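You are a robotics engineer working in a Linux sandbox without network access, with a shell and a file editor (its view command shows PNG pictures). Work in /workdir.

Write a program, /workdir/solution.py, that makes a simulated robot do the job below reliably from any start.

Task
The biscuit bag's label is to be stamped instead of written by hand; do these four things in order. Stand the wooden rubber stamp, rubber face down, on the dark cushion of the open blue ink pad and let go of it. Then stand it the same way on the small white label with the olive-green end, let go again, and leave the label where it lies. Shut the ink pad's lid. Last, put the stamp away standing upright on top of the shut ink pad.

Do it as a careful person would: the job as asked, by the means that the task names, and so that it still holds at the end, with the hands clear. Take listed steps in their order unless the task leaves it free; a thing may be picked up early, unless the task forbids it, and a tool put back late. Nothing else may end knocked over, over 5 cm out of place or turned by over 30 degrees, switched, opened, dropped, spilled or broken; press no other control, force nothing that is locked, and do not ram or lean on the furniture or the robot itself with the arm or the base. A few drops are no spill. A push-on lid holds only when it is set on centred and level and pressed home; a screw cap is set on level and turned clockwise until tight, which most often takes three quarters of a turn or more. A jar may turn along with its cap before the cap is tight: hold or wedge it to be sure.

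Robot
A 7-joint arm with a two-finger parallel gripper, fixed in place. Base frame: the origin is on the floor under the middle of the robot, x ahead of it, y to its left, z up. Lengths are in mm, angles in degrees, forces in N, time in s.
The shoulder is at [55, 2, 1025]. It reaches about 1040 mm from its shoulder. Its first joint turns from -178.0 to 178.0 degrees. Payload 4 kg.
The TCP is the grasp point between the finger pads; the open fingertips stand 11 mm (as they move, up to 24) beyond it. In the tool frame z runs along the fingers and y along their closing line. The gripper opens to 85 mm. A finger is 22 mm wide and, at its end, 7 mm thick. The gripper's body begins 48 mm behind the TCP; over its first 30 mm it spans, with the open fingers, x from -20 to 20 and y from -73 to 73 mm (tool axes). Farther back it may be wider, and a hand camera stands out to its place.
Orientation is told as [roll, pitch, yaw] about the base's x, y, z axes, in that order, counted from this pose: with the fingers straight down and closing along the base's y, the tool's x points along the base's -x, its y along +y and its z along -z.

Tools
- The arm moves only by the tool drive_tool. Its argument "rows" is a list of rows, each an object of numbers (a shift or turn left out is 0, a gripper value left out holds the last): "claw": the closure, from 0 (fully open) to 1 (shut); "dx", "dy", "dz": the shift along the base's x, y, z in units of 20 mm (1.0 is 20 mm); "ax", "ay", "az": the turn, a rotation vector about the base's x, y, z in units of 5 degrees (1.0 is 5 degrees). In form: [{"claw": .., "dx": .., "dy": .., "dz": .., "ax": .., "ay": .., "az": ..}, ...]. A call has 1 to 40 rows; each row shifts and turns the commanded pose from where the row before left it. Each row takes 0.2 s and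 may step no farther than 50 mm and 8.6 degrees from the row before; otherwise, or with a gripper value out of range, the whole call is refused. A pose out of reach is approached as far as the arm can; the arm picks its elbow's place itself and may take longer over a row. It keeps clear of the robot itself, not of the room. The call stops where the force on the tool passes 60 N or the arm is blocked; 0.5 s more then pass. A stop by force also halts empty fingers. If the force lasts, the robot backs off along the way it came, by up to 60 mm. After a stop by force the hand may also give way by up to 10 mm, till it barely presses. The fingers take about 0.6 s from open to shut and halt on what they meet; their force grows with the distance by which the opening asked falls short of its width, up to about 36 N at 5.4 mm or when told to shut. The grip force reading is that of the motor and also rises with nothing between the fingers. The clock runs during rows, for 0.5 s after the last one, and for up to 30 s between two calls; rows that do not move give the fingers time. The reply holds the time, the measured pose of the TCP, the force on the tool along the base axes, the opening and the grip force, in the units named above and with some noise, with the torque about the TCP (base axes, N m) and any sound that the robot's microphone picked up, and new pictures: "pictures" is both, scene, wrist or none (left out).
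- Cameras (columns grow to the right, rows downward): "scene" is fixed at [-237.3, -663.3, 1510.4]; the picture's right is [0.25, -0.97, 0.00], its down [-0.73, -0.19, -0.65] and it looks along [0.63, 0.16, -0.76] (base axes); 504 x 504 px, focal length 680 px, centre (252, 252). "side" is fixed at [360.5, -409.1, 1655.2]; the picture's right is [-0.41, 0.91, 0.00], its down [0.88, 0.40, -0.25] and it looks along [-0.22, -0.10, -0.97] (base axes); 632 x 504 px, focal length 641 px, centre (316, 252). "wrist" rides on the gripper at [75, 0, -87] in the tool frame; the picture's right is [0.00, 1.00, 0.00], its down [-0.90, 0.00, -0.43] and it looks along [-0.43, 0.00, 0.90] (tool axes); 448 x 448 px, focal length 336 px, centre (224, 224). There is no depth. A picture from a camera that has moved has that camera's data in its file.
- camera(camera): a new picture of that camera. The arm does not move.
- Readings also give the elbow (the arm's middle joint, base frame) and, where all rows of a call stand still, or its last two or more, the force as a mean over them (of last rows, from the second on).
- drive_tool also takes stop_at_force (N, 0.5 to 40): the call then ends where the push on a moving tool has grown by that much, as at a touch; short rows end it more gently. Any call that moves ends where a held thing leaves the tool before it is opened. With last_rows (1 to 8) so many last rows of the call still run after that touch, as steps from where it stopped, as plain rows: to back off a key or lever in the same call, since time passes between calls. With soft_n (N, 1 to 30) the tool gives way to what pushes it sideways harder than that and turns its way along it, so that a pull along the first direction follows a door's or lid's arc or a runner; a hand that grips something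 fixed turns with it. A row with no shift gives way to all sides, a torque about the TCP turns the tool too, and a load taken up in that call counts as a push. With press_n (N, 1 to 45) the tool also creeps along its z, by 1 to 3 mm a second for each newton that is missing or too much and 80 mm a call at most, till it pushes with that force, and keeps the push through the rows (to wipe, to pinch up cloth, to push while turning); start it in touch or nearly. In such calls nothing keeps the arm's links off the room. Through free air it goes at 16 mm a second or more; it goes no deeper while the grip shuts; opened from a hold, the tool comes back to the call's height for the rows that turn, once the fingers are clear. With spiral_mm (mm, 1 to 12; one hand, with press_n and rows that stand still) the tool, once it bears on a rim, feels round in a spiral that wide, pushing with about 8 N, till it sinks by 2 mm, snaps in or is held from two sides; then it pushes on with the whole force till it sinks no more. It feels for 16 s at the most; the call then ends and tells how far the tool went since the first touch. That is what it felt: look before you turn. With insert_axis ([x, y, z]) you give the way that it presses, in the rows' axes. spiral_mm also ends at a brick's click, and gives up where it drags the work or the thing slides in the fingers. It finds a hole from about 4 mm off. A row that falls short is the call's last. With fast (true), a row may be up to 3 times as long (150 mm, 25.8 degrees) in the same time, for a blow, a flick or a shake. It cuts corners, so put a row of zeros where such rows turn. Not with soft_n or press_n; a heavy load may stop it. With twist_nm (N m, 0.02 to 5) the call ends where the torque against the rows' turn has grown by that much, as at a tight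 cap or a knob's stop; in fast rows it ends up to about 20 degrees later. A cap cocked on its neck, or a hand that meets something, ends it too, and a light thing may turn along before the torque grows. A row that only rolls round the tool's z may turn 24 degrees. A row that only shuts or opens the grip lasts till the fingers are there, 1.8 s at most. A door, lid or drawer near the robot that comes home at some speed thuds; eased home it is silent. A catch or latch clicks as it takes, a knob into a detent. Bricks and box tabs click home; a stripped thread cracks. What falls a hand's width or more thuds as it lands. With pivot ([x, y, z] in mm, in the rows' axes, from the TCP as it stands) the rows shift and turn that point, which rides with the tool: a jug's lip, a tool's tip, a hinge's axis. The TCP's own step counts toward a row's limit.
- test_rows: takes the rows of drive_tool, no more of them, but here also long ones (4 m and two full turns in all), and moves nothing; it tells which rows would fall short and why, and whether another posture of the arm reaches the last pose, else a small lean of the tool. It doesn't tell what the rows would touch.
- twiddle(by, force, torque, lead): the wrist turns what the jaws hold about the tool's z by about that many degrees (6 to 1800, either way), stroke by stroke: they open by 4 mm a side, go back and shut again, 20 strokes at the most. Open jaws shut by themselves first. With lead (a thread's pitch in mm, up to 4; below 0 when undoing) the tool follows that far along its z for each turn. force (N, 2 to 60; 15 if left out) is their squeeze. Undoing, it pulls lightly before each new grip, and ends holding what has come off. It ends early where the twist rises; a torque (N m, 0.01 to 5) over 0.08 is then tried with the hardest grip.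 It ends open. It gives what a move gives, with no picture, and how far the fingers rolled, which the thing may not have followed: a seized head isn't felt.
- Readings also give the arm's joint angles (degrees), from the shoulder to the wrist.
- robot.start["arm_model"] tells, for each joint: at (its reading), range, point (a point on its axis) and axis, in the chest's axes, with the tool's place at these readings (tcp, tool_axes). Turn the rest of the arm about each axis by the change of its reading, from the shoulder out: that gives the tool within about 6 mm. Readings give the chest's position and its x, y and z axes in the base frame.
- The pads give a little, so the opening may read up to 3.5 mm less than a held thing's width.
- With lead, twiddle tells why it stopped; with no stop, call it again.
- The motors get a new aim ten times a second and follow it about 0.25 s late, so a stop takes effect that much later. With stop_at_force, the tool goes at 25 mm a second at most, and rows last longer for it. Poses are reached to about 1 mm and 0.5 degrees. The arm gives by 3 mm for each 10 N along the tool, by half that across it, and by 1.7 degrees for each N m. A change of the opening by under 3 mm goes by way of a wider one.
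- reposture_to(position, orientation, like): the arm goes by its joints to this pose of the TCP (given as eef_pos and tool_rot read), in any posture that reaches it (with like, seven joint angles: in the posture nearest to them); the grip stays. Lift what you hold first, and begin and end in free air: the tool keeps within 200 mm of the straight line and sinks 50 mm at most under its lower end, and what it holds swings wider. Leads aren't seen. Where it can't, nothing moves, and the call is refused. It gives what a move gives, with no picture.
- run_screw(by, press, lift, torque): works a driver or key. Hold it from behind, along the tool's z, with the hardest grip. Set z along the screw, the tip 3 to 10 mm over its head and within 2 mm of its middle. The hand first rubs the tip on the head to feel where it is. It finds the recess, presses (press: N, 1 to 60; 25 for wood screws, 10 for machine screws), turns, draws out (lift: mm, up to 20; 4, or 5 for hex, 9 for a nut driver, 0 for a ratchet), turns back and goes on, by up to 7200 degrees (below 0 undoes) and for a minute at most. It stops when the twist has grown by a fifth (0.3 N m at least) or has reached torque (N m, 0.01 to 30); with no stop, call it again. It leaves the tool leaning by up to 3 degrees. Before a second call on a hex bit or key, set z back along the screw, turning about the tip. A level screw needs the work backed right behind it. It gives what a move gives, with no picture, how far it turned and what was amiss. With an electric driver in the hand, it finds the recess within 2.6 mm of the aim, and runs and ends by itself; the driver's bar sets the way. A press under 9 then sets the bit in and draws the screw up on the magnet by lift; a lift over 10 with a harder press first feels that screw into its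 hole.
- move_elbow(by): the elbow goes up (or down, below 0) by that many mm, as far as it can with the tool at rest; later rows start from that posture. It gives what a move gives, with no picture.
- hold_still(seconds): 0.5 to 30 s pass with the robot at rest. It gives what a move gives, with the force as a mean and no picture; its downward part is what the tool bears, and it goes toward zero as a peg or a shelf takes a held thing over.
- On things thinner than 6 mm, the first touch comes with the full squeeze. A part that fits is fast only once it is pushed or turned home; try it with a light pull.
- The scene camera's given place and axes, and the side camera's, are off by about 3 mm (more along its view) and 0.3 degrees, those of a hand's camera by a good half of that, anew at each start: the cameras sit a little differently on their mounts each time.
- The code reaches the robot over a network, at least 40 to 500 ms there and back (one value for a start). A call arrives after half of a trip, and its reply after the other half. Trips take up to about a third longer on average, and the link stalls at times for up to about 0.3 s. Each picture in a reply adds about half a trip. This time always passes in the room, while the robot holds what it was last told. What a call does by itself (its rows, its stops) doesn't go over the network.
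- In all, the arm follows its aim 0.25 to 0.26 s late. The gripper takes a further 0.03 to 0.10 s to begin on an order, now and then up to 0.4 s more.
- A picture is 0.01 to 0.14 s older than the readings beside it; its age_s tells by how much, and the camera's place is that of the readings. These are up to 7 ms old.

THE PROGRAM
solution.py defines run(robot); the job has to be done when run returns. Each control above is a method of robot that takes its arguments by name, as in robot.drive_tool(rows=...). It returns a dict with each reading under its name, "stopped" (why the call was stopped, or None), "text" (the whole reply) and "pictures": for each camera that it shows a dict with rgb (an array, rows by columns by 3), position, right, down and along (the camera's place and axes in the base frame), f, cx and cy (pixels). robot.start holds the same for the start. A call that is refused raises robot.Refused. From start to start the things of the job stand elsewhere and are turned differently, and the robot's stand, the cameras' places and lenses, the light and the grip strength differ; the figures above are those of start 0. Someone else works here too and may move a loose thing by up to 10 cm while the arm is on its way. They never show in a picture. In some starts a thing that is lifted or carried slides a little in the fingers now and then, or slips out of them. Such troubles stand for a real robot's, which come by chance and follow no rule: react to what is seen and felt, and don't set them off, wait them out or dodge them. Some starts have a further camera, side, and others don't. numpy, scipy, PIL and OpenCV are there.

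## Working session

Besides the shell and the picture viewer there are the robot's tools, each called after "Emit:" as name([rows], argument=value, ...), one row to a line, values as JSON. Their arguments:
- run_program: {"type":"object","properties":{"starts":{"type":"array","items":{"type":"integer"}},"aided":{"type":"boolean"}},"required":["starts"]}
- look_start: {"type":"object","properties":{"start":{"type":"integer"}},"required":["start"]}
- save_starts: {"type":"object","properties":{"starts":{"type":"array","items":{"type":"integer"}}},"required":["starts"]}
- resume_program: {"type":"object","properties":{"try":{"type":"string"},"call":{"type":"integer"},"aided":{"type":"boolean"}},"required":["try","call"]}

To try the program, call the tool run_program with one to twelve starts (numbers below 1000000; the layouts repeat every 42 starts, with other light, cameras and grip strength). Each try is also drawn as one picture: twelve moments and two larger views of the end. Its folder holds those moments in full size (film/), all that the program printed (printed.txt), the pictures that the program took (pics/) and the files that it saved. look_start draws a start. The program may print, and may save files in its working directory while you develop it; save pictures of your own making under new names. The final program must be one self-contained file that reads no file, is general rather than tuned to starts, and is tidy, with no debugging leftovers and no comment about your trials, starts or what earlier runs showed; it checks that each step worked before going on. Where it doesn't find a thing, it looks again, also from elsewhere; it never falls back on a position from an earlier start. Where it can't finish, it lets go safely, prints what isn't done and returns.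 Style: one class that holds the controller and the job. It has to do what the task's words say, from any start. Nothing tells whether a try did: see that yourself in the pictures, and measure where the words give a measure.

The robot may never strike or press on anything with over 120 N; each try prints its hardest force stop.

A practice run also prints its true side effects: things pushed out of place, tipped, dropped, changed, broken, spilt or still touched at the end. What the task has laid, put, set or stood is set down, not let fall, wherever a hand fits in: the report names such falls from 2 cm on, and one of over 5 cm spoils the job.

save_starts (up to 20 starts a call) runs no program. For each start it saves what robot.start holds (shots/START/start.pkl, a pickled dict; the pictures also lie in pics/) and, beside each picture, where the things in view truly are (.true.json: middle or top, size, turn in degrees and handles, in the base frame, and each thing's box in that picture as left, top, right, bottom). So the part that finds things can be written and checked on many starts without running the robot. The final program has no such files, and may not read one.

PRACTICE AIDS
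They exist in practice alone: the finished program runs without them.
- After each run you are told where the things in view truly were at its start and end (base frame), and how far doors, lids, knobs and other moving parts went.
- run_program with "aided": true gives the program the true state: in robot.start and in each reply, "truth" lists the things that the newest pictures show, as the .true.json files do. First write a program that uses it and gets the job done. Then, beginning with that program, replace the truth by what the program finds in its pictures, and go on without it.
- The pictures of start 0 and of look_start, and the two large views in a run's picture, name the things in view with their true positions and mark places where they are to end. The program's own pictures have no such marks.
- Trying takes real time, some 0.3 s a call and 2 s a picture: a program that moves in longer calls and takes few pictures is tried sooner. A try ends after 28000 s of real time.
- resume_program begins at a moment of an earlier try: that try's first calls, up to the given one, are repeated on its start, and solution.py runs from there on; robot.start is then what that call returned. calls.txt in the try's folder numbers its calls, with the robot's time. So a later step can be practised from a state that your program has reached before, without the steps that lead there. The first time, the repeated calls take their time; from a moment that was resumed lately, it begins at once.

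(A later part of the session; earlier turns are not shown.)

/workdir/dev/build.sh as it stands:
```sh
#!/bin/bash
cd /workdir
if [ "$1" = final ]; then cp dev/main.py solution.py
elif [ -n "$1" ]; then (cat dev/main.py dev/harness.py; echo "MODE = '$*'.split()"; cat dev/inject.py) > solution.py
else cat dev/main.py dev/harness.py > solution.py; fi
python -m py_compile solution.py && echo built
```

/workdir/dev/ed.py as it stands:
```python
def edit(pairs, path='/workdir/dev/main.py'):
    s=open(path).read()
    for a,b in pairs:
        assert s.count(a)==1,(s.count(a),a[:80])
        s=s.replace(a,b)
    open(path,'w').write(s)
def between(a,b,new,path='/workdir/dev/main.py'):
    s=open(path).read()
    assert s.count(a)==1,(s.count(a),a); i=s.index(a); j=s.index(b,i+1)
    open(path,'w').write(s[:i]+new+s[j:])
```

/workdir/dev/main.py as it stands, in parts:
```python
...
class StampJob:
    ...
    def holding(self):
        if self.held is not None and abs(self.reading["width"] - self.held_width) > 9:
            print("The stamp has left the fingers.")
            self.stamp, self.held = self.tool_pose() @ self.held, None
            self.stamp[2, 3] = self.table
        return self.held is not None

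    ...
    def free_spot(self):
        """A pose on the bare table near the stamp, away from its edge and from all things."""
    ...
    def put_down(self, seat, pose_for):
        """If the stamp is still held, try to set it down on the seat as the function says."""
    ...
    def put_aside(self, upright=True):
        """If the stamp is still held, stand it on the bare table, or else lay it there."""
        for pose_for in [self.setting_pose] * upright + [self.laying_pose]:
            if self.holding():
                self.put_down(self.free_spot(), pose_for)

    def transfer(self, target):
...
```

Emit:
run_program(starts=[852,855,857,858,860,861,862,863], aided=true)

```text
start 852: the program ran to its end; ended at 71 s after 18 calls; force stops 0; side effects: stamp tipped; picture: runs/027_start852/film.png
truly, at the start (base frame, mm): rubber stamp middle [61.0, -486.0, 789.0], turned 79.0 degrees; ink pad middle [332.0, -374.0, 757.0], turned -113.0 degrees; sticky label middle [26.0, -741.0, 752.0], turned 50.0 degrees; ink pad lid middle [385.0, -396.0, 788.0], turned to 115.1 degrees (shut 0.0, open 180.0); tongs middle [655.0, -265.0, 765.0], turned -129.0 degrees; pillow biscuit middle [766.0, -312.0, 759.0], turned -20.0 degrees; pillow biscuit middle [784.0, -295.0, 759.0], turned -72.0 degrees; pillow biscuit middle [800.0, -272.0, 759.0], turned -46.0 degrees; pillow biscuit middle [816.0, -256.0, 759.0], turned -15.0 degrees; pillow biscuit middle [782.0, -330.0, 759.0], turned -52.0 degrees; pillow biscuit middle [800.0, -309.0, 759.0], turned -10.0 degrees; pillow biscuit dish middle [810.0, -300.0, 764.0], turned -130.0 degrees; pillow biscuit middle [816.0, -292.0, 759.0], turned -13.0 degrees; pillow biscuit middle [833.0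, -273.0, 759.0], turned -87.0 degrees; pillow biscuit middle [818.0, -326.0, 759.0], turned 30.0 degrees; pillow biscuit middle [806.0, -348.0, 759.0], turned -85.0 degrees
truly, at the end (base frame, mm): rubber stamp middle [188.0, -450.0, 766.0], turned 97.0 degrees; ink pad middle [332.0, -374.0, 757.0], turned -113.0 degrees; sticky label middle [26.0, -741.0, 752.0], turned 50.0 degrees; ink pad lid middle [385.0, -396.0, 788.0], turned to 115.1 degrees (shut 0.0, open 180.0); blue marker pen middle [198.0, -716.0, 822.0], turned -102.0 degrees; mesh pen holder middle [160.0, -717.0, 796.0], turned -131.0 degrees; blue marker cap middle [187.0, -727.0, 768.0], turned -102.0 degrees; backing paper middle [26.0, -741.0, 750.0], turned 50.0 degrees
truly, parts that move: ink pad lid turns from 0 (shut) to 180 (open) degrees: 115.1 at the start, 115.1 to 115.1 on the way, 115.1 at the end; kitchen scale tare button slides from 0 (shut) to 2 (open) mm: -0 at the start, -0 to -0 on the way, -0 at the end
Done: find the ink pad, the label and the stamp.
The stamp has left the fingers.
Stopped: can't multiply sequence by non-int of type 'numpy.bool'. Not done: stand the stamp on the cushion; stand the stamp on the label; shut the lid; stand the stamp on the shut ink pad.

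start 855: the program ran to its end; ended at 75 s after 18 calls; force stops 0; side effects: none; picture: runs/027_start855/film.png
truly, at the start (base frame, mm): rubber stamp middle [18.0, -541.0, 789.0], turned 144.0 degrees; ink pad middle [243.0, -541.0, 757.0], turned 70.0 degrees; sticky label middle [68.0, -670.0, 752.0], turned 168.0 degrees; ink pad lid middle [189.0, -521.0, 788.0], turned to 115.1 degrees (shut 0.0, open 180.0); backing paper middle [68.0, -670.0, 750.0], turned 168.0 degrees; blue marker pen middle [191.0, -723.0, 822.0], turned -102.0 degrees; mesh pen holder middle [153.0, -724.0, 796.0], turned -131.0 degrees
truly, at the end (base frame, mm): rubber stamp middle [241.0, -539.0, 803.0], turned -120.0 degrees; ink pad middle [243.0, -541.0, 757.0], turned 70.0 degrees; sticky label middle [68.0, -670.0, 752.0], turned 168.0 degrees; ink pad lid middle [189.0, -521.0, 788.0], turned to 115.2 degrees (shut 0.0, open 180.0); blue marker pen middle [191.0, -723.0, 822.0], turned -102.0 degrees; mesh pen holder middle [153.0, -724.0, 796.0], turned -131.0 degrees; blue marker cap middle [180.0, -734.0, 768.0], turned -102.0 degrees; backing paper middle [68.0, -670.0, 750.0], turned 168.0 degrees
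truly, parts that move: ink pad lid turns from 0 (shut) to 180 (open) degrees: 115.1 at the start, 115.1 to 115.2 on the way, 115.2 at the end
Done: find the ink pad, the label and the stamp.
Stopped: can't multiply sequence by non-int of type 'numpy.bool'. Not done: stand the stamp on the cushion; stand the stamp on the label; shut the lid; stand the stamp on the shut ink pad.

start 857: the program ran to its end; ended at 71 s after 18 calls; force stops 0; side effects: stamp tipped; picture: runs/027_start857/film.png
truly, at the start (base frame, mm): rubber stamp middle [127.0, -489.0, 789.0], turned -18.0 degrees; ink pad middle [279.0, -375.0, 757.0], turned 86.0 degrees; sticky label middle [29.0, -719.0, 752.0], turned -42.0 degrees; ink pad lid middle [222.0, -370.0, 788.0], turned to 115.1 degrees (shut 0.0, open 180.0); blue marker pen middle [192.0, -652.0, 822.0], turned -102.0 degrees; mesh pen holder middle [154.0, -653.0, 796.0], turned -131.0 degrees; blue marker cap middle [181.0, -663.0, 768.0], turned -102.0 degrees; backing paper middle [29.0, -719.0, 750.0], turned -42.0 degrees
truly, at the end (base frame, mm): rubber stamp middle [146.0, -504.0, 766.0], turned -71.0 degrees; ink pad middle [279.0, -375.0, 757.0], turned 86.0 degrees; sticky label middle [29.0, -719.0, 752.0], turned -42.0 degrees; ink pad lid middle [222.0, -370.0, 788.0], turned to 115.1 degrees (shut 0.0, open 180.0); blue marker pen middle [192.0, -652.0, 822.0], turned -102.0 degrees; mesh pen holder middle [154.0, -653.0, 796.0], turned -131.0 degrees; blue marker cap middle [181.0, -663.0, 768.0], turned -102.0 degrees; kitchen scale tare button middle [589.0, -462.0, 769.0], slid to -0.0 (shut 0.0, open 2.0); backing paper middle [29.0, -719.0, 750.0], turned -42.0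 degrees
truly, parts that move: ink pad lid turns from 0 (shut) to 180 (open) degrees: 115.1 at the start, 115.1 to 115.1 on the way, 115.1 at the end; kitchen scale tare button slides from 0 (shut) to 2 (open) mm: -0 at the start, -0 to -0 on the way, -0 at the end
Done: find the ink pad, the label and the stamp.
The stamp has left the fingers.
Stopped: can't multiply sequence by non-int of type 'numpy.bool'. Not done: stand the stamp on the cushion; stand the stamp on the label; shut the lid; stand the stamp on the shut ink pad.

start 858: the program ran to its end; ended at 89 s after 18 calls; force stops 0; side effects: none; picture: runs/027_start858/film.png
truly, at the start (base frame, mm): rubber stamp middle [387.0, -310.0, 789.0], turned 101.0 degrees; ink pad middle [752.0, -294.0, 757.0], turned -172.0 degrees; sticky label middle [487.0, -548.0, 752.0], turned 24.0 degrees; ink pad lid middle [760.0, -351.0, 788.0], turned to 115.1 degrees (shut 0.0, open 180.0); blue marker pen middle [596.0, -547.0, 822.0], turned -57.0 degrees; backing paper middle [487.0, -548.0, 750.0], turned 24.0 degrees; mesh pen holder middle [570.0, -575.0, 796.0], turned -86.0 degrees; blue marker cap middle [596.0, -563.0, 768.0], turned -57.0 degrees
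truly, at the end (base frame, mm): rubber stamp middle [752.0, -297.0, 803.0], turned 169.0 degrees; ink pad middle [752.0, -294.0, 757.0], turned -172.0 degrees; sticky label middle [487.0, -548.0, 752.0], turned 24.0 degrees; ink pad lid middle [760.0, -351.0, 788.0], turned to 115.2 degrees (shut 0.0, open 180.0); kitchen scale tare button middle [743.0, 39.0, 769.0], slid to -0.0 (shut 0.0, open 2.0); blue marker pen middle [596.0, -547.0, 822.0], turned -57.0 degrees; blue marker cap middle [596.0, -563.0, 768.0], turned -57.0 degrees; kitchen scale middle [825.0, 100.0, 759.0], turned -86.0 degrees; mesh pen holder middle [570.0, -575.0, 796.0], turned -86.0 degrees; backing paper middle [487.0, -548.0, 750.0], turned 24.0 degrees
truly, parts that move: ink pad lid turns from 0 (shut) to 180 (open) degrees: 115.1 at the start, 115.1 to 115.2 on the way, 115.2 at the end; kitchen scale tare button slides from 0 (shut) to 2 (open) mm: -0 at the start, -0 to -0 on the way, -0 at the end
Done: find the ink pad, the label and the stamp.
Stopped: can't multiply sequence by non-int of type 'numpy.bool'. Not done: stand the stamp on the cushion; stand the stamp on the label; shut the lid; stand the stamp on the shut ink pad.

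start 860: the program ran to its end; ended at 66 s after 18 calls; force stops 0; side effects: none; picture: runs/027_start860/film.png
truly, at the start (base frame, mm): rubber stamp middle [64.0, -591.0, 789.0], turned 128.0 degrees; ink pad middle [129.0, -460.0, 757.0], turned 121.0 degrees; sticky label middle [115.0, -676.0, 752.0], turned 144.0 degrees; ink pad lid middle [80.0, -490.0, 788.0], turned to 115.1 degrees (shut 0.0, open 180.0)
truly, at the end (base frame, mm): rubber stamp middle [123.0, -593.0, 789.0], turned 119.0 degrees; ink pad middle [129.0, -460.0, 757.0], turned 121.0 degrees; sticky label middle [115.0, -676.0, 752.0], turned 144.0 degrees; ink pad lid middle [80.0, -490.0, 788.0], turned to 115.1 degrees (shut 0.0, open 180.0); blue marker pen middle [214.0, -771.0, 822.0], turned -102.0 degrees; backing paper middle [115.0, -676.0, 750.0], turned 144.0 degrees; mesh pen holder middle [176.0, -772.0, 796.0], turned -131.0 degrees; blue marker cap middle [203.0, -782.0, 768.0], turned -102.0 degrees
truly, parts that move: ink pad lid turns from 0 (shut) to 180 (open) degrees: 115.1 at the start, 115.1 to 115.1 on the way, 115.1 at the end
Done: find the ink pad, the label and the stamp.
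The stamp has left the fingers.
Stopped: can't multiply sequence by non-int of type 'numpy.bool'. Not done: stand the stamp on the cushion; stand the stamp on the label; shut the lid; stand the stamp on the shut ink pad.

start 861: the program ran to its end; ended at 77 s after 18 calls; force stops 0; side effects: none; picture: runs/027_start861/film.png
truly, at the start (base frame, mm): rubber stamp middle [134.0, -549.0, 789.0], turned 73.0 degrees; ink pad middle [281.0, -685.0, 757.0], turned 63.0 degrees; sticky label middle [94.0, -745.0, 752.0], turned -115.0 degrees; ink pad lid middle [229.0, -659.0, 788.0], turned to 115.1 degrees (shut 0.0, open 180.0); tongs middle [655.0, -335.0, 765.0], turned -129.0 degrees; kitchen scale tare button middle [624.0, -568.0, 769.0], slid to -0.0 (shut 0.0, open 2.0)
truly, at the end (base frame, mm): rubber stamp middle [281.0, -685.0, 803.0], turned 63.0 degrees; ink pad middle [281.0, -685.0, 757.0], turned 63.0 degrees; sticky label middle [94.0, -745.0, 752.0], turned -115.0 degrees; ink pad lid middle [229.0, -659.0, 788.0], turned to 115.2 degrees (shut 0.0, open 180.0); blue marker pen middle [179.0, -806.0, 822.0], turned -102.0 degrees; mesh pen holder middle [141.0, -807.0, 796.0], turned -131.0 degrees; blue marker cap middle [168.0, -817.0, 768.0], turned -102.0 degrees; backing paper middle [94.0, -745.0, 750.0], turned -115.0 degrees
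truly, parts that move: ink pad lid turns from 0 (shut) to 180 (open) degrees: 115.1 at the start, 115.1 to 115.2 on the way, 115.2 at the end; kitchen scale tare button slides from 0 (shut) to 2 (open) mm: -0 at the start, -0 to -0 on the way, -0 at the end
Done: find the ink pad, the label and the stamp.
Stopped: can't multiply sequence by non-int of type 'numpy.bool'. Not done: stand the stamp on the cushion; stand the stamp on the label; shut the lid; stand the stamp on the shut ink pad.

start 862: the program ran to its end; ended at 79 s after 18 calls; force stops 0; side effects: none; picture: runs/027_start862/film.png
truly, at the start (base frame, mm): rubber stamp middle [120.0, -560.0, 789.0], turned 102.0 degrees; ink pad middle [460.0, -558.0, 757.0], turned 94.0 degrees; sticky label middle [45.0, -699.0, 752.0], turned -127.0 degrees; ink pad lid middle [402.0, -562.0, 788.0], turned to 115.1 degrees (shut 0.0, open 180.0); blue marker pen middle [167.0, -747.0, 822.0], turned -102.0 degrees; mesh pen holder middle [129.0, -748.0, 796.0], turned -131.0 degrees; backing paper middle [45.0, -699.0, 750.0], turned -127.0 degrees; blue marker cap middle [156.0, -758.0, 768.0], turned -102.0 degrees
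truly, at the end (base frame, mm): rubber stamp middle [459.0, -558.0, 803.0], turned 94.0 degrees; ink pad middle [460.0, -558.0, 757.0], turned 94.0 degrees; sticky label middle [45.0, -699.0, 752.0], turned -127.0 degrees; ink pad lid middle [402.0, -562.0, 788.0], turned to 115.2 degrees (shut 0.0, open 180.0); kitchen scale tare button middle [624.0, -498.0, 769.0], slid to -0.0 (shut 0.0, open 2.0); blue marker pen middle [167.0, -747.0, 822.0], turned -102.0 degrees; kitchen scale middle [725.0, -513.0, 759.0], turned -131.0 degrees; blue marker cap middle [156.0, -758.0, 768.0], turned -102.0 degrees; mesh pen holder middle [129.0, -748.0, 796.0], turned -131.0 degrees; tongs middle [655.0, -265.0, 765.0], turned -129.0 degrees
truly, parts that move: ink pad lid turns from 0 (shut) to 180 (open) degrees: 115.1 at the start, 115.1 to 115.2 on the way, 115.2 at the end; kitchen scale tare button slides from 0 (shut) to 2 (open) mm: -0 at the start, -0 to -0 on the way, -0 at the end
Done: find the ink pad, the label and the stamp.
Stopped: can't multiply sequence by non-int of type 'numpy.bool'. Not done: stand the stamp on the cushion; stand the stamp on the label; shut the lid; stand the stamp on the shut ink pad.

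start 863: the program ran to its end; ended at 72 s after 18 calls; force stops 0; side effects: none; picture: runs/027_start863/film.png
truly, at the start (base frame, mm): rubber stamp middle [27.0, -511.0, 789.0], turned -140.0 degrees; ink pad middle [308.0, -652.0, 757.0], turned 158.0 degrees; sticky label middle [83.0, -704.0, 752.0], turned -127.0 degrees; ink pad lid middle [286.0, -705.0, 788.0], turned to 115.1 degrees (shut 0.0, open 180.0); backing paper middle [83.0, -704.0, 750.0], turned -127.0 degrees; blue marker pen middle [183.0, -802.0, 822.0], turned -102.0 degrees; mesh pen holder middle [144.0, -803.0, 796.0], turned -131.0 degrees
truly, at the end (base frame, mm): rubber stamp middle [218.0, -596.0, 789.0], turned -158.0 degrees; ink pad middle [309.0, -653.0, 757.0], turned 157.0 degrees; sticky label middle [83.0, -704.0, 752.0], turned -127.0 degrees; ink pad lid middle [287.0, -706.0, 788.0], turned to 115.2 degrees (shut 0.0, open 180.0); blue marker pen middle [183.0, -802.0, 822.0], turned -102.0 degrees; backing paper middle [83.0, -704.0, 750.0], turned -127.0 degrees; mesh pen holder middle [144.0, -803.0, 796.0], turned -131.0 degrees; blue marker cap middle [172.0, -813.0, 768.0], turned -102.0 degrees; kitchen scale tare button middle [624.0, -568.0, 769.0], slid to -0.0 (shut 0.0, open 2.0)
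truly, parts that move: ink pad lid turns from 0 (shut) to 180 (open) degrees: 115.1 at the start, 115.1 to 115.2 on the way, 115.2 at the end; kitchen scale tare button slides from 0 (shut) to 2 (open) mm: -0 at the start, -0 to -0 on the way, -0 at the end
Done: find the ink pad, the label and the stamp.
The stamp has left the fingers.
Stopped: can't multiply sequence by non-int of type 'numpy.bool'. Not done: stand the stamp on the cushion; stand the stamp on the label; shut the lid; stand the stamp on the shut ink pad.
```

```bash
cd /workdir; python dev/brief.py runs/027_*
```

```text
027_start852 lr |cus #drop1 placeF
027_start855 lr |cus
027_start857 lr |cus #drop1 placeF
027_start858 lr |cus
027_start860 lr |cus #drop1 placeF
027_start861 lr |cus
027_start862 lr |cus
027_start863 lr |cus #drop1 placeF
```

```bash
cd /workdir/dev; python - <<'EOF'
from ed import *
edit([('''        for pose_for in [self.setting_pose] * upright + [self.laying_pose]:
            if self.holding():
                self.put_down(self.free_spot(), pose_for)
''','''        if upright and self.holding():
            self.put_down(self.free_spot(), self.setting_pose)
        if self.holding():
            self.put_down(self.free_spot(), self.laying_pose)
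''')])
EOF
cd /workdir; dev/build.sh drop1 drop2 drop3
```

```text
built
```

Emit:
run_program(starts=[852,857], aided=true)

```text
start 852: the program ran to its end; ended at 603 s after 203 calls; force stops 0; side effects: none; picture: runs/028_start852/film.png
truly, at the start (base frame, mm): rubber stamp middle [61.0, -486.0, 789.0], turned 79.0 degrees; ink pad middle [332.0, -374.0, 757.0], turned -113.0 degrees; sticky label middle [26.0, -741.0, 752.0], turned 50.0 degrees; ink pad lid middle [385.0, -396.0, 788.0], turned to 115.1 degrees (shut 0.0, open 180.0); tongs middle [655.0, -265.0, 765.0], turned -129.0 degrees; pillow biscuit middle [766.0, -312.0, 759.0], turned -20.0 degrees; pillow biscuit middle [784.0, -295.0, 759.0], turned -72.0 degrees; pillow biscuit middle [800.0, -272.0, 759.0], turned -46.0 degrees; pillow biscuit middle [816.0, -256.0, 759.0], turned -15.0 degrees; pillow biscuit middle [782.0, -330.0, 759.0], turned -52.0 degrees; pillow biscuit middle [800.0, -309.0, 759.0], turned -10.0 degrees; pillow biscuit dish middle [810.0, -300.0, 764.0], turned -130.0 degrees; pillow biscuit middle [816.0, -292.0, 759.0], turned -13.0 degrees; pillow biscuit middle [833.0, -273.0, 759.0], turned -87.0 degrees; pillow biscuit middle [818.0, -326.0, 759.0], turned 30.0 degrees; pillow biscuit middle [806.0, -348.0, 759.0], turned -85.0 degrees
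truly, at the end (base frame, mm): rubber stamp middle [331.0, -374.0, 805.0], turned 58.0 degrees; ink pad middle [331.0, -373.0, 757.0], turned -112.0 degrees; sticky label middle [26.0, -741.0, 752.0], turned 50.0 degrees; ink pad lid middle [331.0, -373.0, 765.0], turned to -0.0 degrees (shut 0.0, open 180.0); kitchen scale tare button middle [624.0, -498.0, 769.0], slid to -0.0 (shut 0.0, open 2.0); blue marker pen middle [200.0, -717.0, 822.0], turned -95.0 degrees; tongs middle [655.0, -265.0, 765.0], turned -129.0 degrees; mesh pen holder middle [164.0, -725.0, 796.0], turned -122.0 degrees
truly, parts that move: ink pad lid turns from 0 (shut) to 180 (open) degrees: 115.1 at the start, -0 to 115.3 on the way, -0 at the end; kitchen scale tare button slides from 0 (shut) to 2 (open) mm: -0 at the start, -0 to -0 on the way, -0 at the end
Done: find the ink pad, the label and the stamp.
The stamp has left the fingers.
Done: stand the stamp on the cushion.
The stamp has left the fingers.
Done: stand the stamp on the label.
Done: shut the lid.
The stamp has left the fingers.
Done: stand the stamp on the shut ink pad.

start 857: the program ran to its end; ended at 690 s after 257 calls; force stops 0; side effects: none; picture: runs/028_start857/film.png
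truly, at the start (base frame, mm): rubber stamp middle [127.0, -489.0, 789.0], turned -18.0 degrees; ink pad middle [279.0, -375.0, 757.0], turned 86.0 degrees; sticky label middle [29.0, -719.0, 752.0], turned -42.0 degrees; ink pad lid middle [222.0, -370.0, 788.0], turned to 115.1 degrees (shut 0.0, open 180.0); blue marker pen middle [192.0, -652.0, 822.0], turned -102.0 degrees; mesh pen holder middle [154.0, -653.0, 796.0], turned -131.0 degrees; blue marker cap middle [181.0, -663.0, 768.0], turned -102.0 degrees; backing paper middle [29.0, -719.0, 750.0], turned -42.0 degrees
truly, at the end (base frame, mm): rubber stamp middle [280.0, -375.0, 805.0], turned -84.0 degrees; ink pad middle [283.0, -375.0, 757.0], turned 86.0 degrees; sticky label middle [29.0, -719.0, 752.0], turned -42.0 degrees; ink pad lid middle [283.0, -375.0, 765.0], turned to -0.0 degrees (shut 0.0, open 180.0); blue marker pen middle [192.0, -652.0, 822.0], turned -102.0 degrees; mesh pen holder middle [154.0, -653.0, 796.0], turned -131.0 degrees; blue marker cap middle [181.0, -663.0, 768.0], turned -102.0 degrees; kitchen scale tare button middle [589.0, -462.0, 769.0], slid to -0.0 (shut 0.0, open 2.0); tongs middle [619.0, -229.0, 765.0], turned -129.0 degrees
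truly, parts that move: ink pad lid turns from 0 (shut) to 180 (open) degrees: 115.1 at the start, -0 to 115.2 on the way, -0 at the end; kitchen scale tare button slides from 0 (shut) to 2 (open) mm: -0 at the start, -0 to -0 on the way, -0 at the end
Done: find the ink pad, the label and the stamp.
The stamp has left the fingers.
Done: stand the stamp on the cushion.
The stamp has left the fingers.
The stamp has left the fingers.
Done: stand the stamp on the label.
Done: shut the lid.
The stamp has left the fingers.
The stamp has left the fingers.
Done: stand the stamp on the shut ink pad.
```

```bash
cd /workdir; python dev/brief.py runs/028_*
```

```text
028_start852 lr |cus #drop1 placeF |cus |lab #drop2 placeF fallen |cus R(knob,up) fallen |cus R(knob,up) fallen |cus |lab lid:pressed |lid #drop3 MOVED:mesh pen hol placeF MOVED:blue marker  fallen |lid R(block,lay) fallen pickF fallen |lid R(block,lay) pickF fallen |lid R(knob,lay) pickF fallen |lid R(knob,lay) fallen pickF fallen |lid R(knob,up) fallen |lid
028_start857 lr |cus #drop1 placeF fallen |cus R(knob,lay) fallen |cus fallen pickF |cus fallen pickF |cus fallen pickF fallen |cus R(knob,up) fallen |cus |lab #drop2 placeF fallen |cus R(knob,up) fallen pickF fallen |cus R(knob,up) fallen |cus SLIP placeF |cus |lab lid:pressed |lid #drop3 placeF fallen |lid R(knob,up) fallen SLIP |lid
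```

```bash
cd /workdir; f() { grep -v "loose\|spot \|>\(pick\|plan\|find\|set_down\|raise\)\|see pad\|see label\|MOVED ink\|op=85" | sed 's/ j=\[[^]]*\]//; s/ g=[0-9.]*//; s/{.stop_at_force.: /{/; s/  */ /g' | cut -c1-170; }; awk '/inject drop2/{f=1} f' runs/028_start852/log.txt | f | sed -n 3,24p; echo ......; awk '/inject drop3/{f=1} f' runs/028_start852/log.txt | f | grep -v "plan_raising\|transfer" | sed -n 6,40p
```

```text
 136.8 p26 drive n=9 op=None -> [ 259.6 -449.8 861. ] z[-0.16 0.24 -0.96] roll 46 off 2.2/0.3 w=30.5 F=[0.4, -0.8, -1.2] 
 138.2 p26 drive n=2 op=60 -> [ 259.5 -449.8 861. ] z[-0.16 0.24 -0.96] roll 46 off 2.3/0.3 w=59.9 F=[-0.2, 0.0, 1.3] 
 139.8 p26 drive n=4 op=None -> [ 259.5 -449.5 912.5] z[-0.16 0.24 -0.96] roll 46 off 1.8/0.3 w=59.9 F=[0.6, 0.5, -0.4] 
 141.4 p26 drive n=2 op=0 -> [ 259.6 -449.5 912.5] z[-0.16 0.24 -0.96] roll 46 off 1.7/0.3 w=0.0 F=[-0.6, -1.5, 0.2] 
 141.4 p26 <place False 2.1s
 141.4 p26 >put_down
 143.4 p27 drive n=6 op=None -> [ 269.6 -463.4 969.3] z[-0.16 0.24 -0.96] roll 46 off 1.3/0.3 w=0.0 F=[0.3, 0.4, 0.5] 
 151.6 p30 see stamp True [ 270.4 -394. 765. ] yaw -78.3 tilt 90.0 ERR [-1.8 1.1 -1. ] 0.7 truetilt 89 
 159.5 p33 <transfer False 14.0s
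 159.5 p33 >transfer cushion
 159.5 p33 <plan_raising {'attitude': [[0.2, -0.98, 0.0], [0.49, 0.1, -0.87]], 'depth': np.float64(13.244604637627555), 'hold': array([ 0., 0., 61.]), 'width': 31.0, 'upr
 166.8 p34 drive n=16 op=58.0 -> [ 173.6 -413. 828.6] z[ 0.49 0.1 -0.87] roll 107 off 1.4/0.3 w=58.5 F=[0.3, -0.6, 0.4] 
 166.8 p34 see stamp True [ 271.2 -395.1 765.2] yaw -78.5 tilt 90.2 ERR [-1. 0.1 -0.9] 0.5 truetilt 89 
 171.4 p35 drive n=11 op=None {6} -> [ 202.7 -408.5 776.7] z[ 0.49 0.1 -0.87] roll 103 off 2.3/0.2 w=58.5 F=[0.4, -0.1, 0.0] 
 171.4 p35 see stamp True [ 270.6 -394.7 765.8] yaw -78.5 tilt 90.7 ERR [-1.6 0.6 -0.6] 0.5 truetilt 89 
 174.3 p35 drive n=1 op=None {6} -> [ 203.9 -407.9 776.8] z[ 0.49 0.1 -0.87] roll 103 off 2.8/0.2 w=58.5 F=[0.7, -0.6, -0.2] 
 175.8 p35 drive n=2 op=38.0 -> [ 204.7 -407.9 776.7] z[ 0.49 0.1 -0.87] roll 103 off 2.0/0.2 w=38.2 F=[0.5, 0.0, -0.1] 
 177.1 p35 drive n=2 op=0 -> [ 204.7 -407.8 776.9] z[ 0.49 0.1 -0.87] roll 103 off 2.1/0.2 w=30.7 F=[0.3, -0.4, 0.3] 
 178.9 p36 drive n=5 op=None -> [ 204.6 -408.3 800.1] z[ 0.49 0.1 -0.87] roll 103 off 2.1/0.3 w=30.7 F=[0.6, 0.0, -0.3] 
 178.9 p36 held True [ 264.7 -396.5 788.8] yaw -79.2 tilt 105.4 ERR [ -6.2 -0.6 -10.6] -0.2 truetilt 89 knob [-11.5 -0.2 25.1]
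 178.9 p36 <pick True 8.3s
 178.9 p36 >put_down
......
 411.1 p87 drive n=4 op=None -> [ 65.4 -644. 902.5] z[ 0.53 -0.5 -0.68] roll 30 off 1.9/0.2 w=59.8 F=[-0.1, 0.3, 0.7] 
 412.9 p87 drive n=2 op=0 -> [ 65.2 -644. 902.4] z[ 0.53 -0.5 -0.68] roll 30 off 1.9/0.2 w=0.1 F=[-0.6, -0.6, -0.6] 
 412.9 p87 <place False 1.5s
 412.9 p87 >put_down
 412.9 p87 !!! MOVED blue marker cap [187.0, -727.0, 768.0] -> [191.0, -731.0, 768.0] 
 414.9 p88 drive n=6 op=None -> [ 33.1 -614.5 943.5] z[ 0.53 -0.5 -0.68] roll 34 off 1.5/0.2 w=0.1 F=[0.1, 0.0, 0.3] 
 421.5 p91 see stamp True [ 63.6 -690.5 769.9] yaw 35.5 tilt 94.5 ERR [ 1.2 -4.2 -19.2] -1.5 truetilt 47 
 436.1 p95 drive n=24 op=58.0 -> [ 61.2 -707.8 836.9] z[-0.19 -0.03 -0.98] roll -59 off 3.3/0.4 w=58.5 F=[0.5, -0.6, 0.6] 
 436.1 p95 see stamp True [ 55.3 -705.8 784.6] yaw -167.7 tilt 109.0 ERR [ 6.5 5.1 -14. ] -24.7 truetilt 47 
 436.1 p95 <pick False 1.7s
 446.0 p98 see stamp True [ 64.3 -688. 765.9] yaw 36.3 tilt 90.8 ERR [ 2.4 -1.4 -20.7] -0.7 truetilt 48 
 460.8 p102 drive n=27 op=58.0 -> [ 48.3 -710.2 833.6] z[-0.01 0.01 -1. ] roll 127 off 2.4/0.3 w=58.2 F=[-0.7, -0.1, -0.2] 
 460.8 p102 see stamp False 
 460.8 p102 <pick False 2.2s
 471.8 p105 see stamp True [ 61.8 -689.2 767.7] yaw 38.3 tilt 92.5 ERR [ 1. -1.8 -20. ] 1.3 truetilt 48 
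 485.3 p109 drive n=19 op=58.0 -> [ 50.3 -706.5 812. ] z[ 0.65 -0.4 -0.64] roll 79 off 1.3/0.2 w=58.7 F=[0.1, 0.3, 0.7] 
 485.3 p109 see stamp False 
 485.3 p109 <pick False 2.5s
 493.3 p112 see stamp True [ 62.9 -691. 771.5] yaw 40.9 tilt 96.1 ERR [ 3.2 -2.4 -18.6] 3.9 truetilt 48 
 506.4 p116 drive n=20 op=58.0 -> [ 78.3 -727.7 831.7] z[ 0.32 -0.11 -0.94] roll 78 off 1.8/0.3 w=58.2 F=[0.4, 0.3, -0.6] 
 506.4 p116 see stamp True [ 64.6 -692.6 758.5] yaw 36.8 tilt 49.7 ERR [-2.7 1.6 -2.2] -0.2 truetilt 48 
 506.4 p116 <pick False 2.3s
 514.6 p119 see stamp True [ 65.2 -693. 758.9] yaw 37.4 tilt 50.2 ERR [-1.5 1.3 -2.1] 0.4 truetilt 48 
 526.9 p123 drive n=19 op=58.0 -> [ 72.2 -721.1 862. ] z[ 0.32 -0.13 -0.94] roll 75 off 0.2/0.3 w=58.4 F=[0.3, 0.5, 0.2] 
 526.9 p123 see stamp True [ 64.6 -693. 759. ] yaw 37.0 tilt 49.5 ERR [-2.5 1.3 -1.6] 0.0 truetilt 48 
 531.1 p124 drive n=10 op=None {6} -> [ 90.5 -728.9 804.1] z[ 0.32 -0.13 -0.94] roll 74 off 2.1/0.3 w=58.4 F=[0.4, 0.6, 0.2] 
 531.1 p124 see stamp True [ 64.6 -692. 759.5] yaw 36.4 tilt 50.0 ERR [-2.9 1.8 -1.5] -0.6 truetilt 48 
 533.6 p124 drive n=1 op=None {6} -> [ 89.4 -729.4 807.1] z[ 0.32 -0.14 -0.94] roll 74 off 1.3/0.4 w=58.4 F=[-0.3, 0.2, 0.0] 
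 535.0 p124 drive n=2 op=38.0 -> [ 89.5 -729.4 807. ] z[ 0.32 -0.14 -0.94] roll 74 off 1.4/0.4 w=38.5 F=[0.6, 0.0, -0.3] 
 536.4 p124 drive n=2 op=0 -> [ 89.3 -729.2 807.8] z[ 0.32 -0.13 -0.94] roll 74 off 0.6/0.2 w=31.1 F=[1.5, -0.4, 2.1] 
 538.1 p125 drive n=5 op=None -> [ 88.6 -728.6 831.5] z[ 0.32 -0.14 -0.94] roll 74 off 1.0/0.4 w=30.8 F=[0.2, -0.3, -0.6] 
 538.1 p125 held True [ 62.5 -693.2 782.8] yaw 38.3 tilt 49.3 ERR [-2.9 1.8 -1.7] -0.7 truetilt 47 knob [-0.3 -0.7 9.4]
 538.1 p125 <pick True 3.2s
 538.1 p125 >put_down
 547.1 p126 drive n=33 op=None -> [ 36.4 -642.9 836.2] z[-0.7 -0.61 -0.38] roll -48 off 2.3/0.4 w=30.8 F=[0.9, 0.2, 0.3] 
```

```bash
cd /workdir; f() { grep -v "loose\|spot \|>\(pick\|plan\|find\|set_down\|raise\)\|see pad\|see label\|MOVED ink\|op=85" | sed 's/ j=\[[^]]*\]//; s/ g=[0-9.]*//; s/{.stop_at_force.: /{/; s/  */ /g' | cut -c1-170; }; awk '/inject drop1/{f=1} f' runs/028_start857/log.txt | f | grep -v "transfer" | sed -n 16,42p
```

```text
 115.8 p32 <plan_raising {'attitude': [[-1.0, -0.06, 0.0], [0.01, -0.17, -0.98]], 'depth': np.float64(11.197803040908882), 'hold': array([ 0., 0., 61.]), 'width': 31.0, '
 121.7 p33 drive n=17 op=58.0 -> [ 271.1 -573.9 834.8] z[ 0.01 -0.17 -0.98] roll -19 off 1.4/0.3 w=58.5 F=[0.3, -0.4, -0.1] 
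 121.7 p33 see stamp True [ 268.8 -530.4 783.6] yaw 93.1 tilt 107.3 ERR [1.3 0.4 0. ] 0.1 truetilt 108 
 125.8 p34 drive n=10 op=None {6} -> [ 271. -586.9 774.7] z[ 0.01 -0.17 -0.98] roll -18 off 2.4/0.2 w=58.5 F=[-0.4, 0.1, 0.6] 
 125.8 p34 see stamp True [ 268.9 -530.7 784.4] yaw 91.4 tilt 108.0 ERR [1. 0.3 0.3] -1.6 truetilt 108 
 127.8 p34 drive n=1 op=None {6} -> [ 272. -587. 777.1] z[ 0.01 -0.17 -0.98] roll -18 off 2.3/0.2 w=58.5 F=[-0.4, 0.5, -0.1] 
 129.2 p34 drive n=2 op=38.0 -> [ 272. -587. 777.1] z[ 0.01 -0.17 -0.98] roll -18 off 2.3/0.2 w=38.4 F=[-0.4, -0.2, 0.1] 
 130.6 p34 drive n=2 op=0 -> [ 272. -587. 777.2] z[ 0.01 -0.17 -0.98] roll -18 off 2.2/0.2 w=31.4 F=[-0.1, 0.3, -0.4] 
 132.3 p35 drive n=5 op=None -> [ 273.4 -587.7 801.3] z[ 0.01 -0.17 -0.98] roll -19 off 1.8/0.2 w=31.4 F=[-0.1, -0.5, -0.1] 
 132.3 p35 held True [ 270.4 -533.2 811.9] yaw 93.7 tilt 111.8 ERR [ 1.4 -0.3 1.5] -1.3 truetilt 108 knob [-0.1 -1.5 12.2]
 132.3 p35 <pick True 2.7s
 132.3 p35 >put_down
 132.3 p35 >laying_pose
 132.3 p35 <laying_pose 0.0s
 142.4 p36 drive n=36 op=None -> [ 298.6 -543.1 802.8] z[ 0.05 0.17 -0.98] roll 142 off 3.5/0.4 w=31.4 F=[0.5, 0.6, 0.3] 
 142.4 p36 held True [ 285.4 -596.8 812.4] yaw -104.7 tilt 109.8 ERR [ 1.7 -0.5 1.2] 0.3 truetilt 108 knob [ 0.2 2.3 11.2]
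 142.4 p36 >laying_pose
 142.4 p36 <laying_pose 0.4s
 146.4 p36 drive n=18 op=None {4} -> [ 297.5 -543.4 777.1] z[ 0.05 0.17 -0.98] roll 142 off 15.8/0.1 w=31.4 F=[1.6, 0.1, 0.6] STOP in row 14: the force on the tool change
 147.8 p36 drive n=2 op=58.0 -> [ 297.5 -543.5 777.2] z[ 0.05 0.17 -0.98] roll 142 off 0.1/0.1 w=57.9 F=[-0.5, 0.6, -0.5] 
 149.5 p37 drive n=5 op=None -> [ 294.5 -553.5 837.7] z[ 0.05 0.17 -0.98] roll 143 off 1.6/0.0 w=57.9 F=[-0.1, -0.6, -0.1] 
 149.5 p37 <set_down True 0.1s
 156.3 p40 see stamp True [ 298.8 -552.6 715.3] yaw 74.5 tilt 7.4 ERR [ 6.2 14.4 -18.1] 0.5 truetilt 108 
 168.5 p44 drive n=11 op=58.0 -> [ 297.9 -543.6 836.6] z[ 0. 0. -1.] roll 76 off 1.2/0.2 w=58.3 F=[0.5, -0.5, -0.5] 
 168.5 p44 see stamp True [ 280.9 -599.3 781.8] yaw -99.5 tilt 105.7 ERR [ 0.3 -1.5 -0.7] 6.5 truetilt 108 
 168.5 p44 <pick False 1.6s
 168.5 p44 >put_down
```

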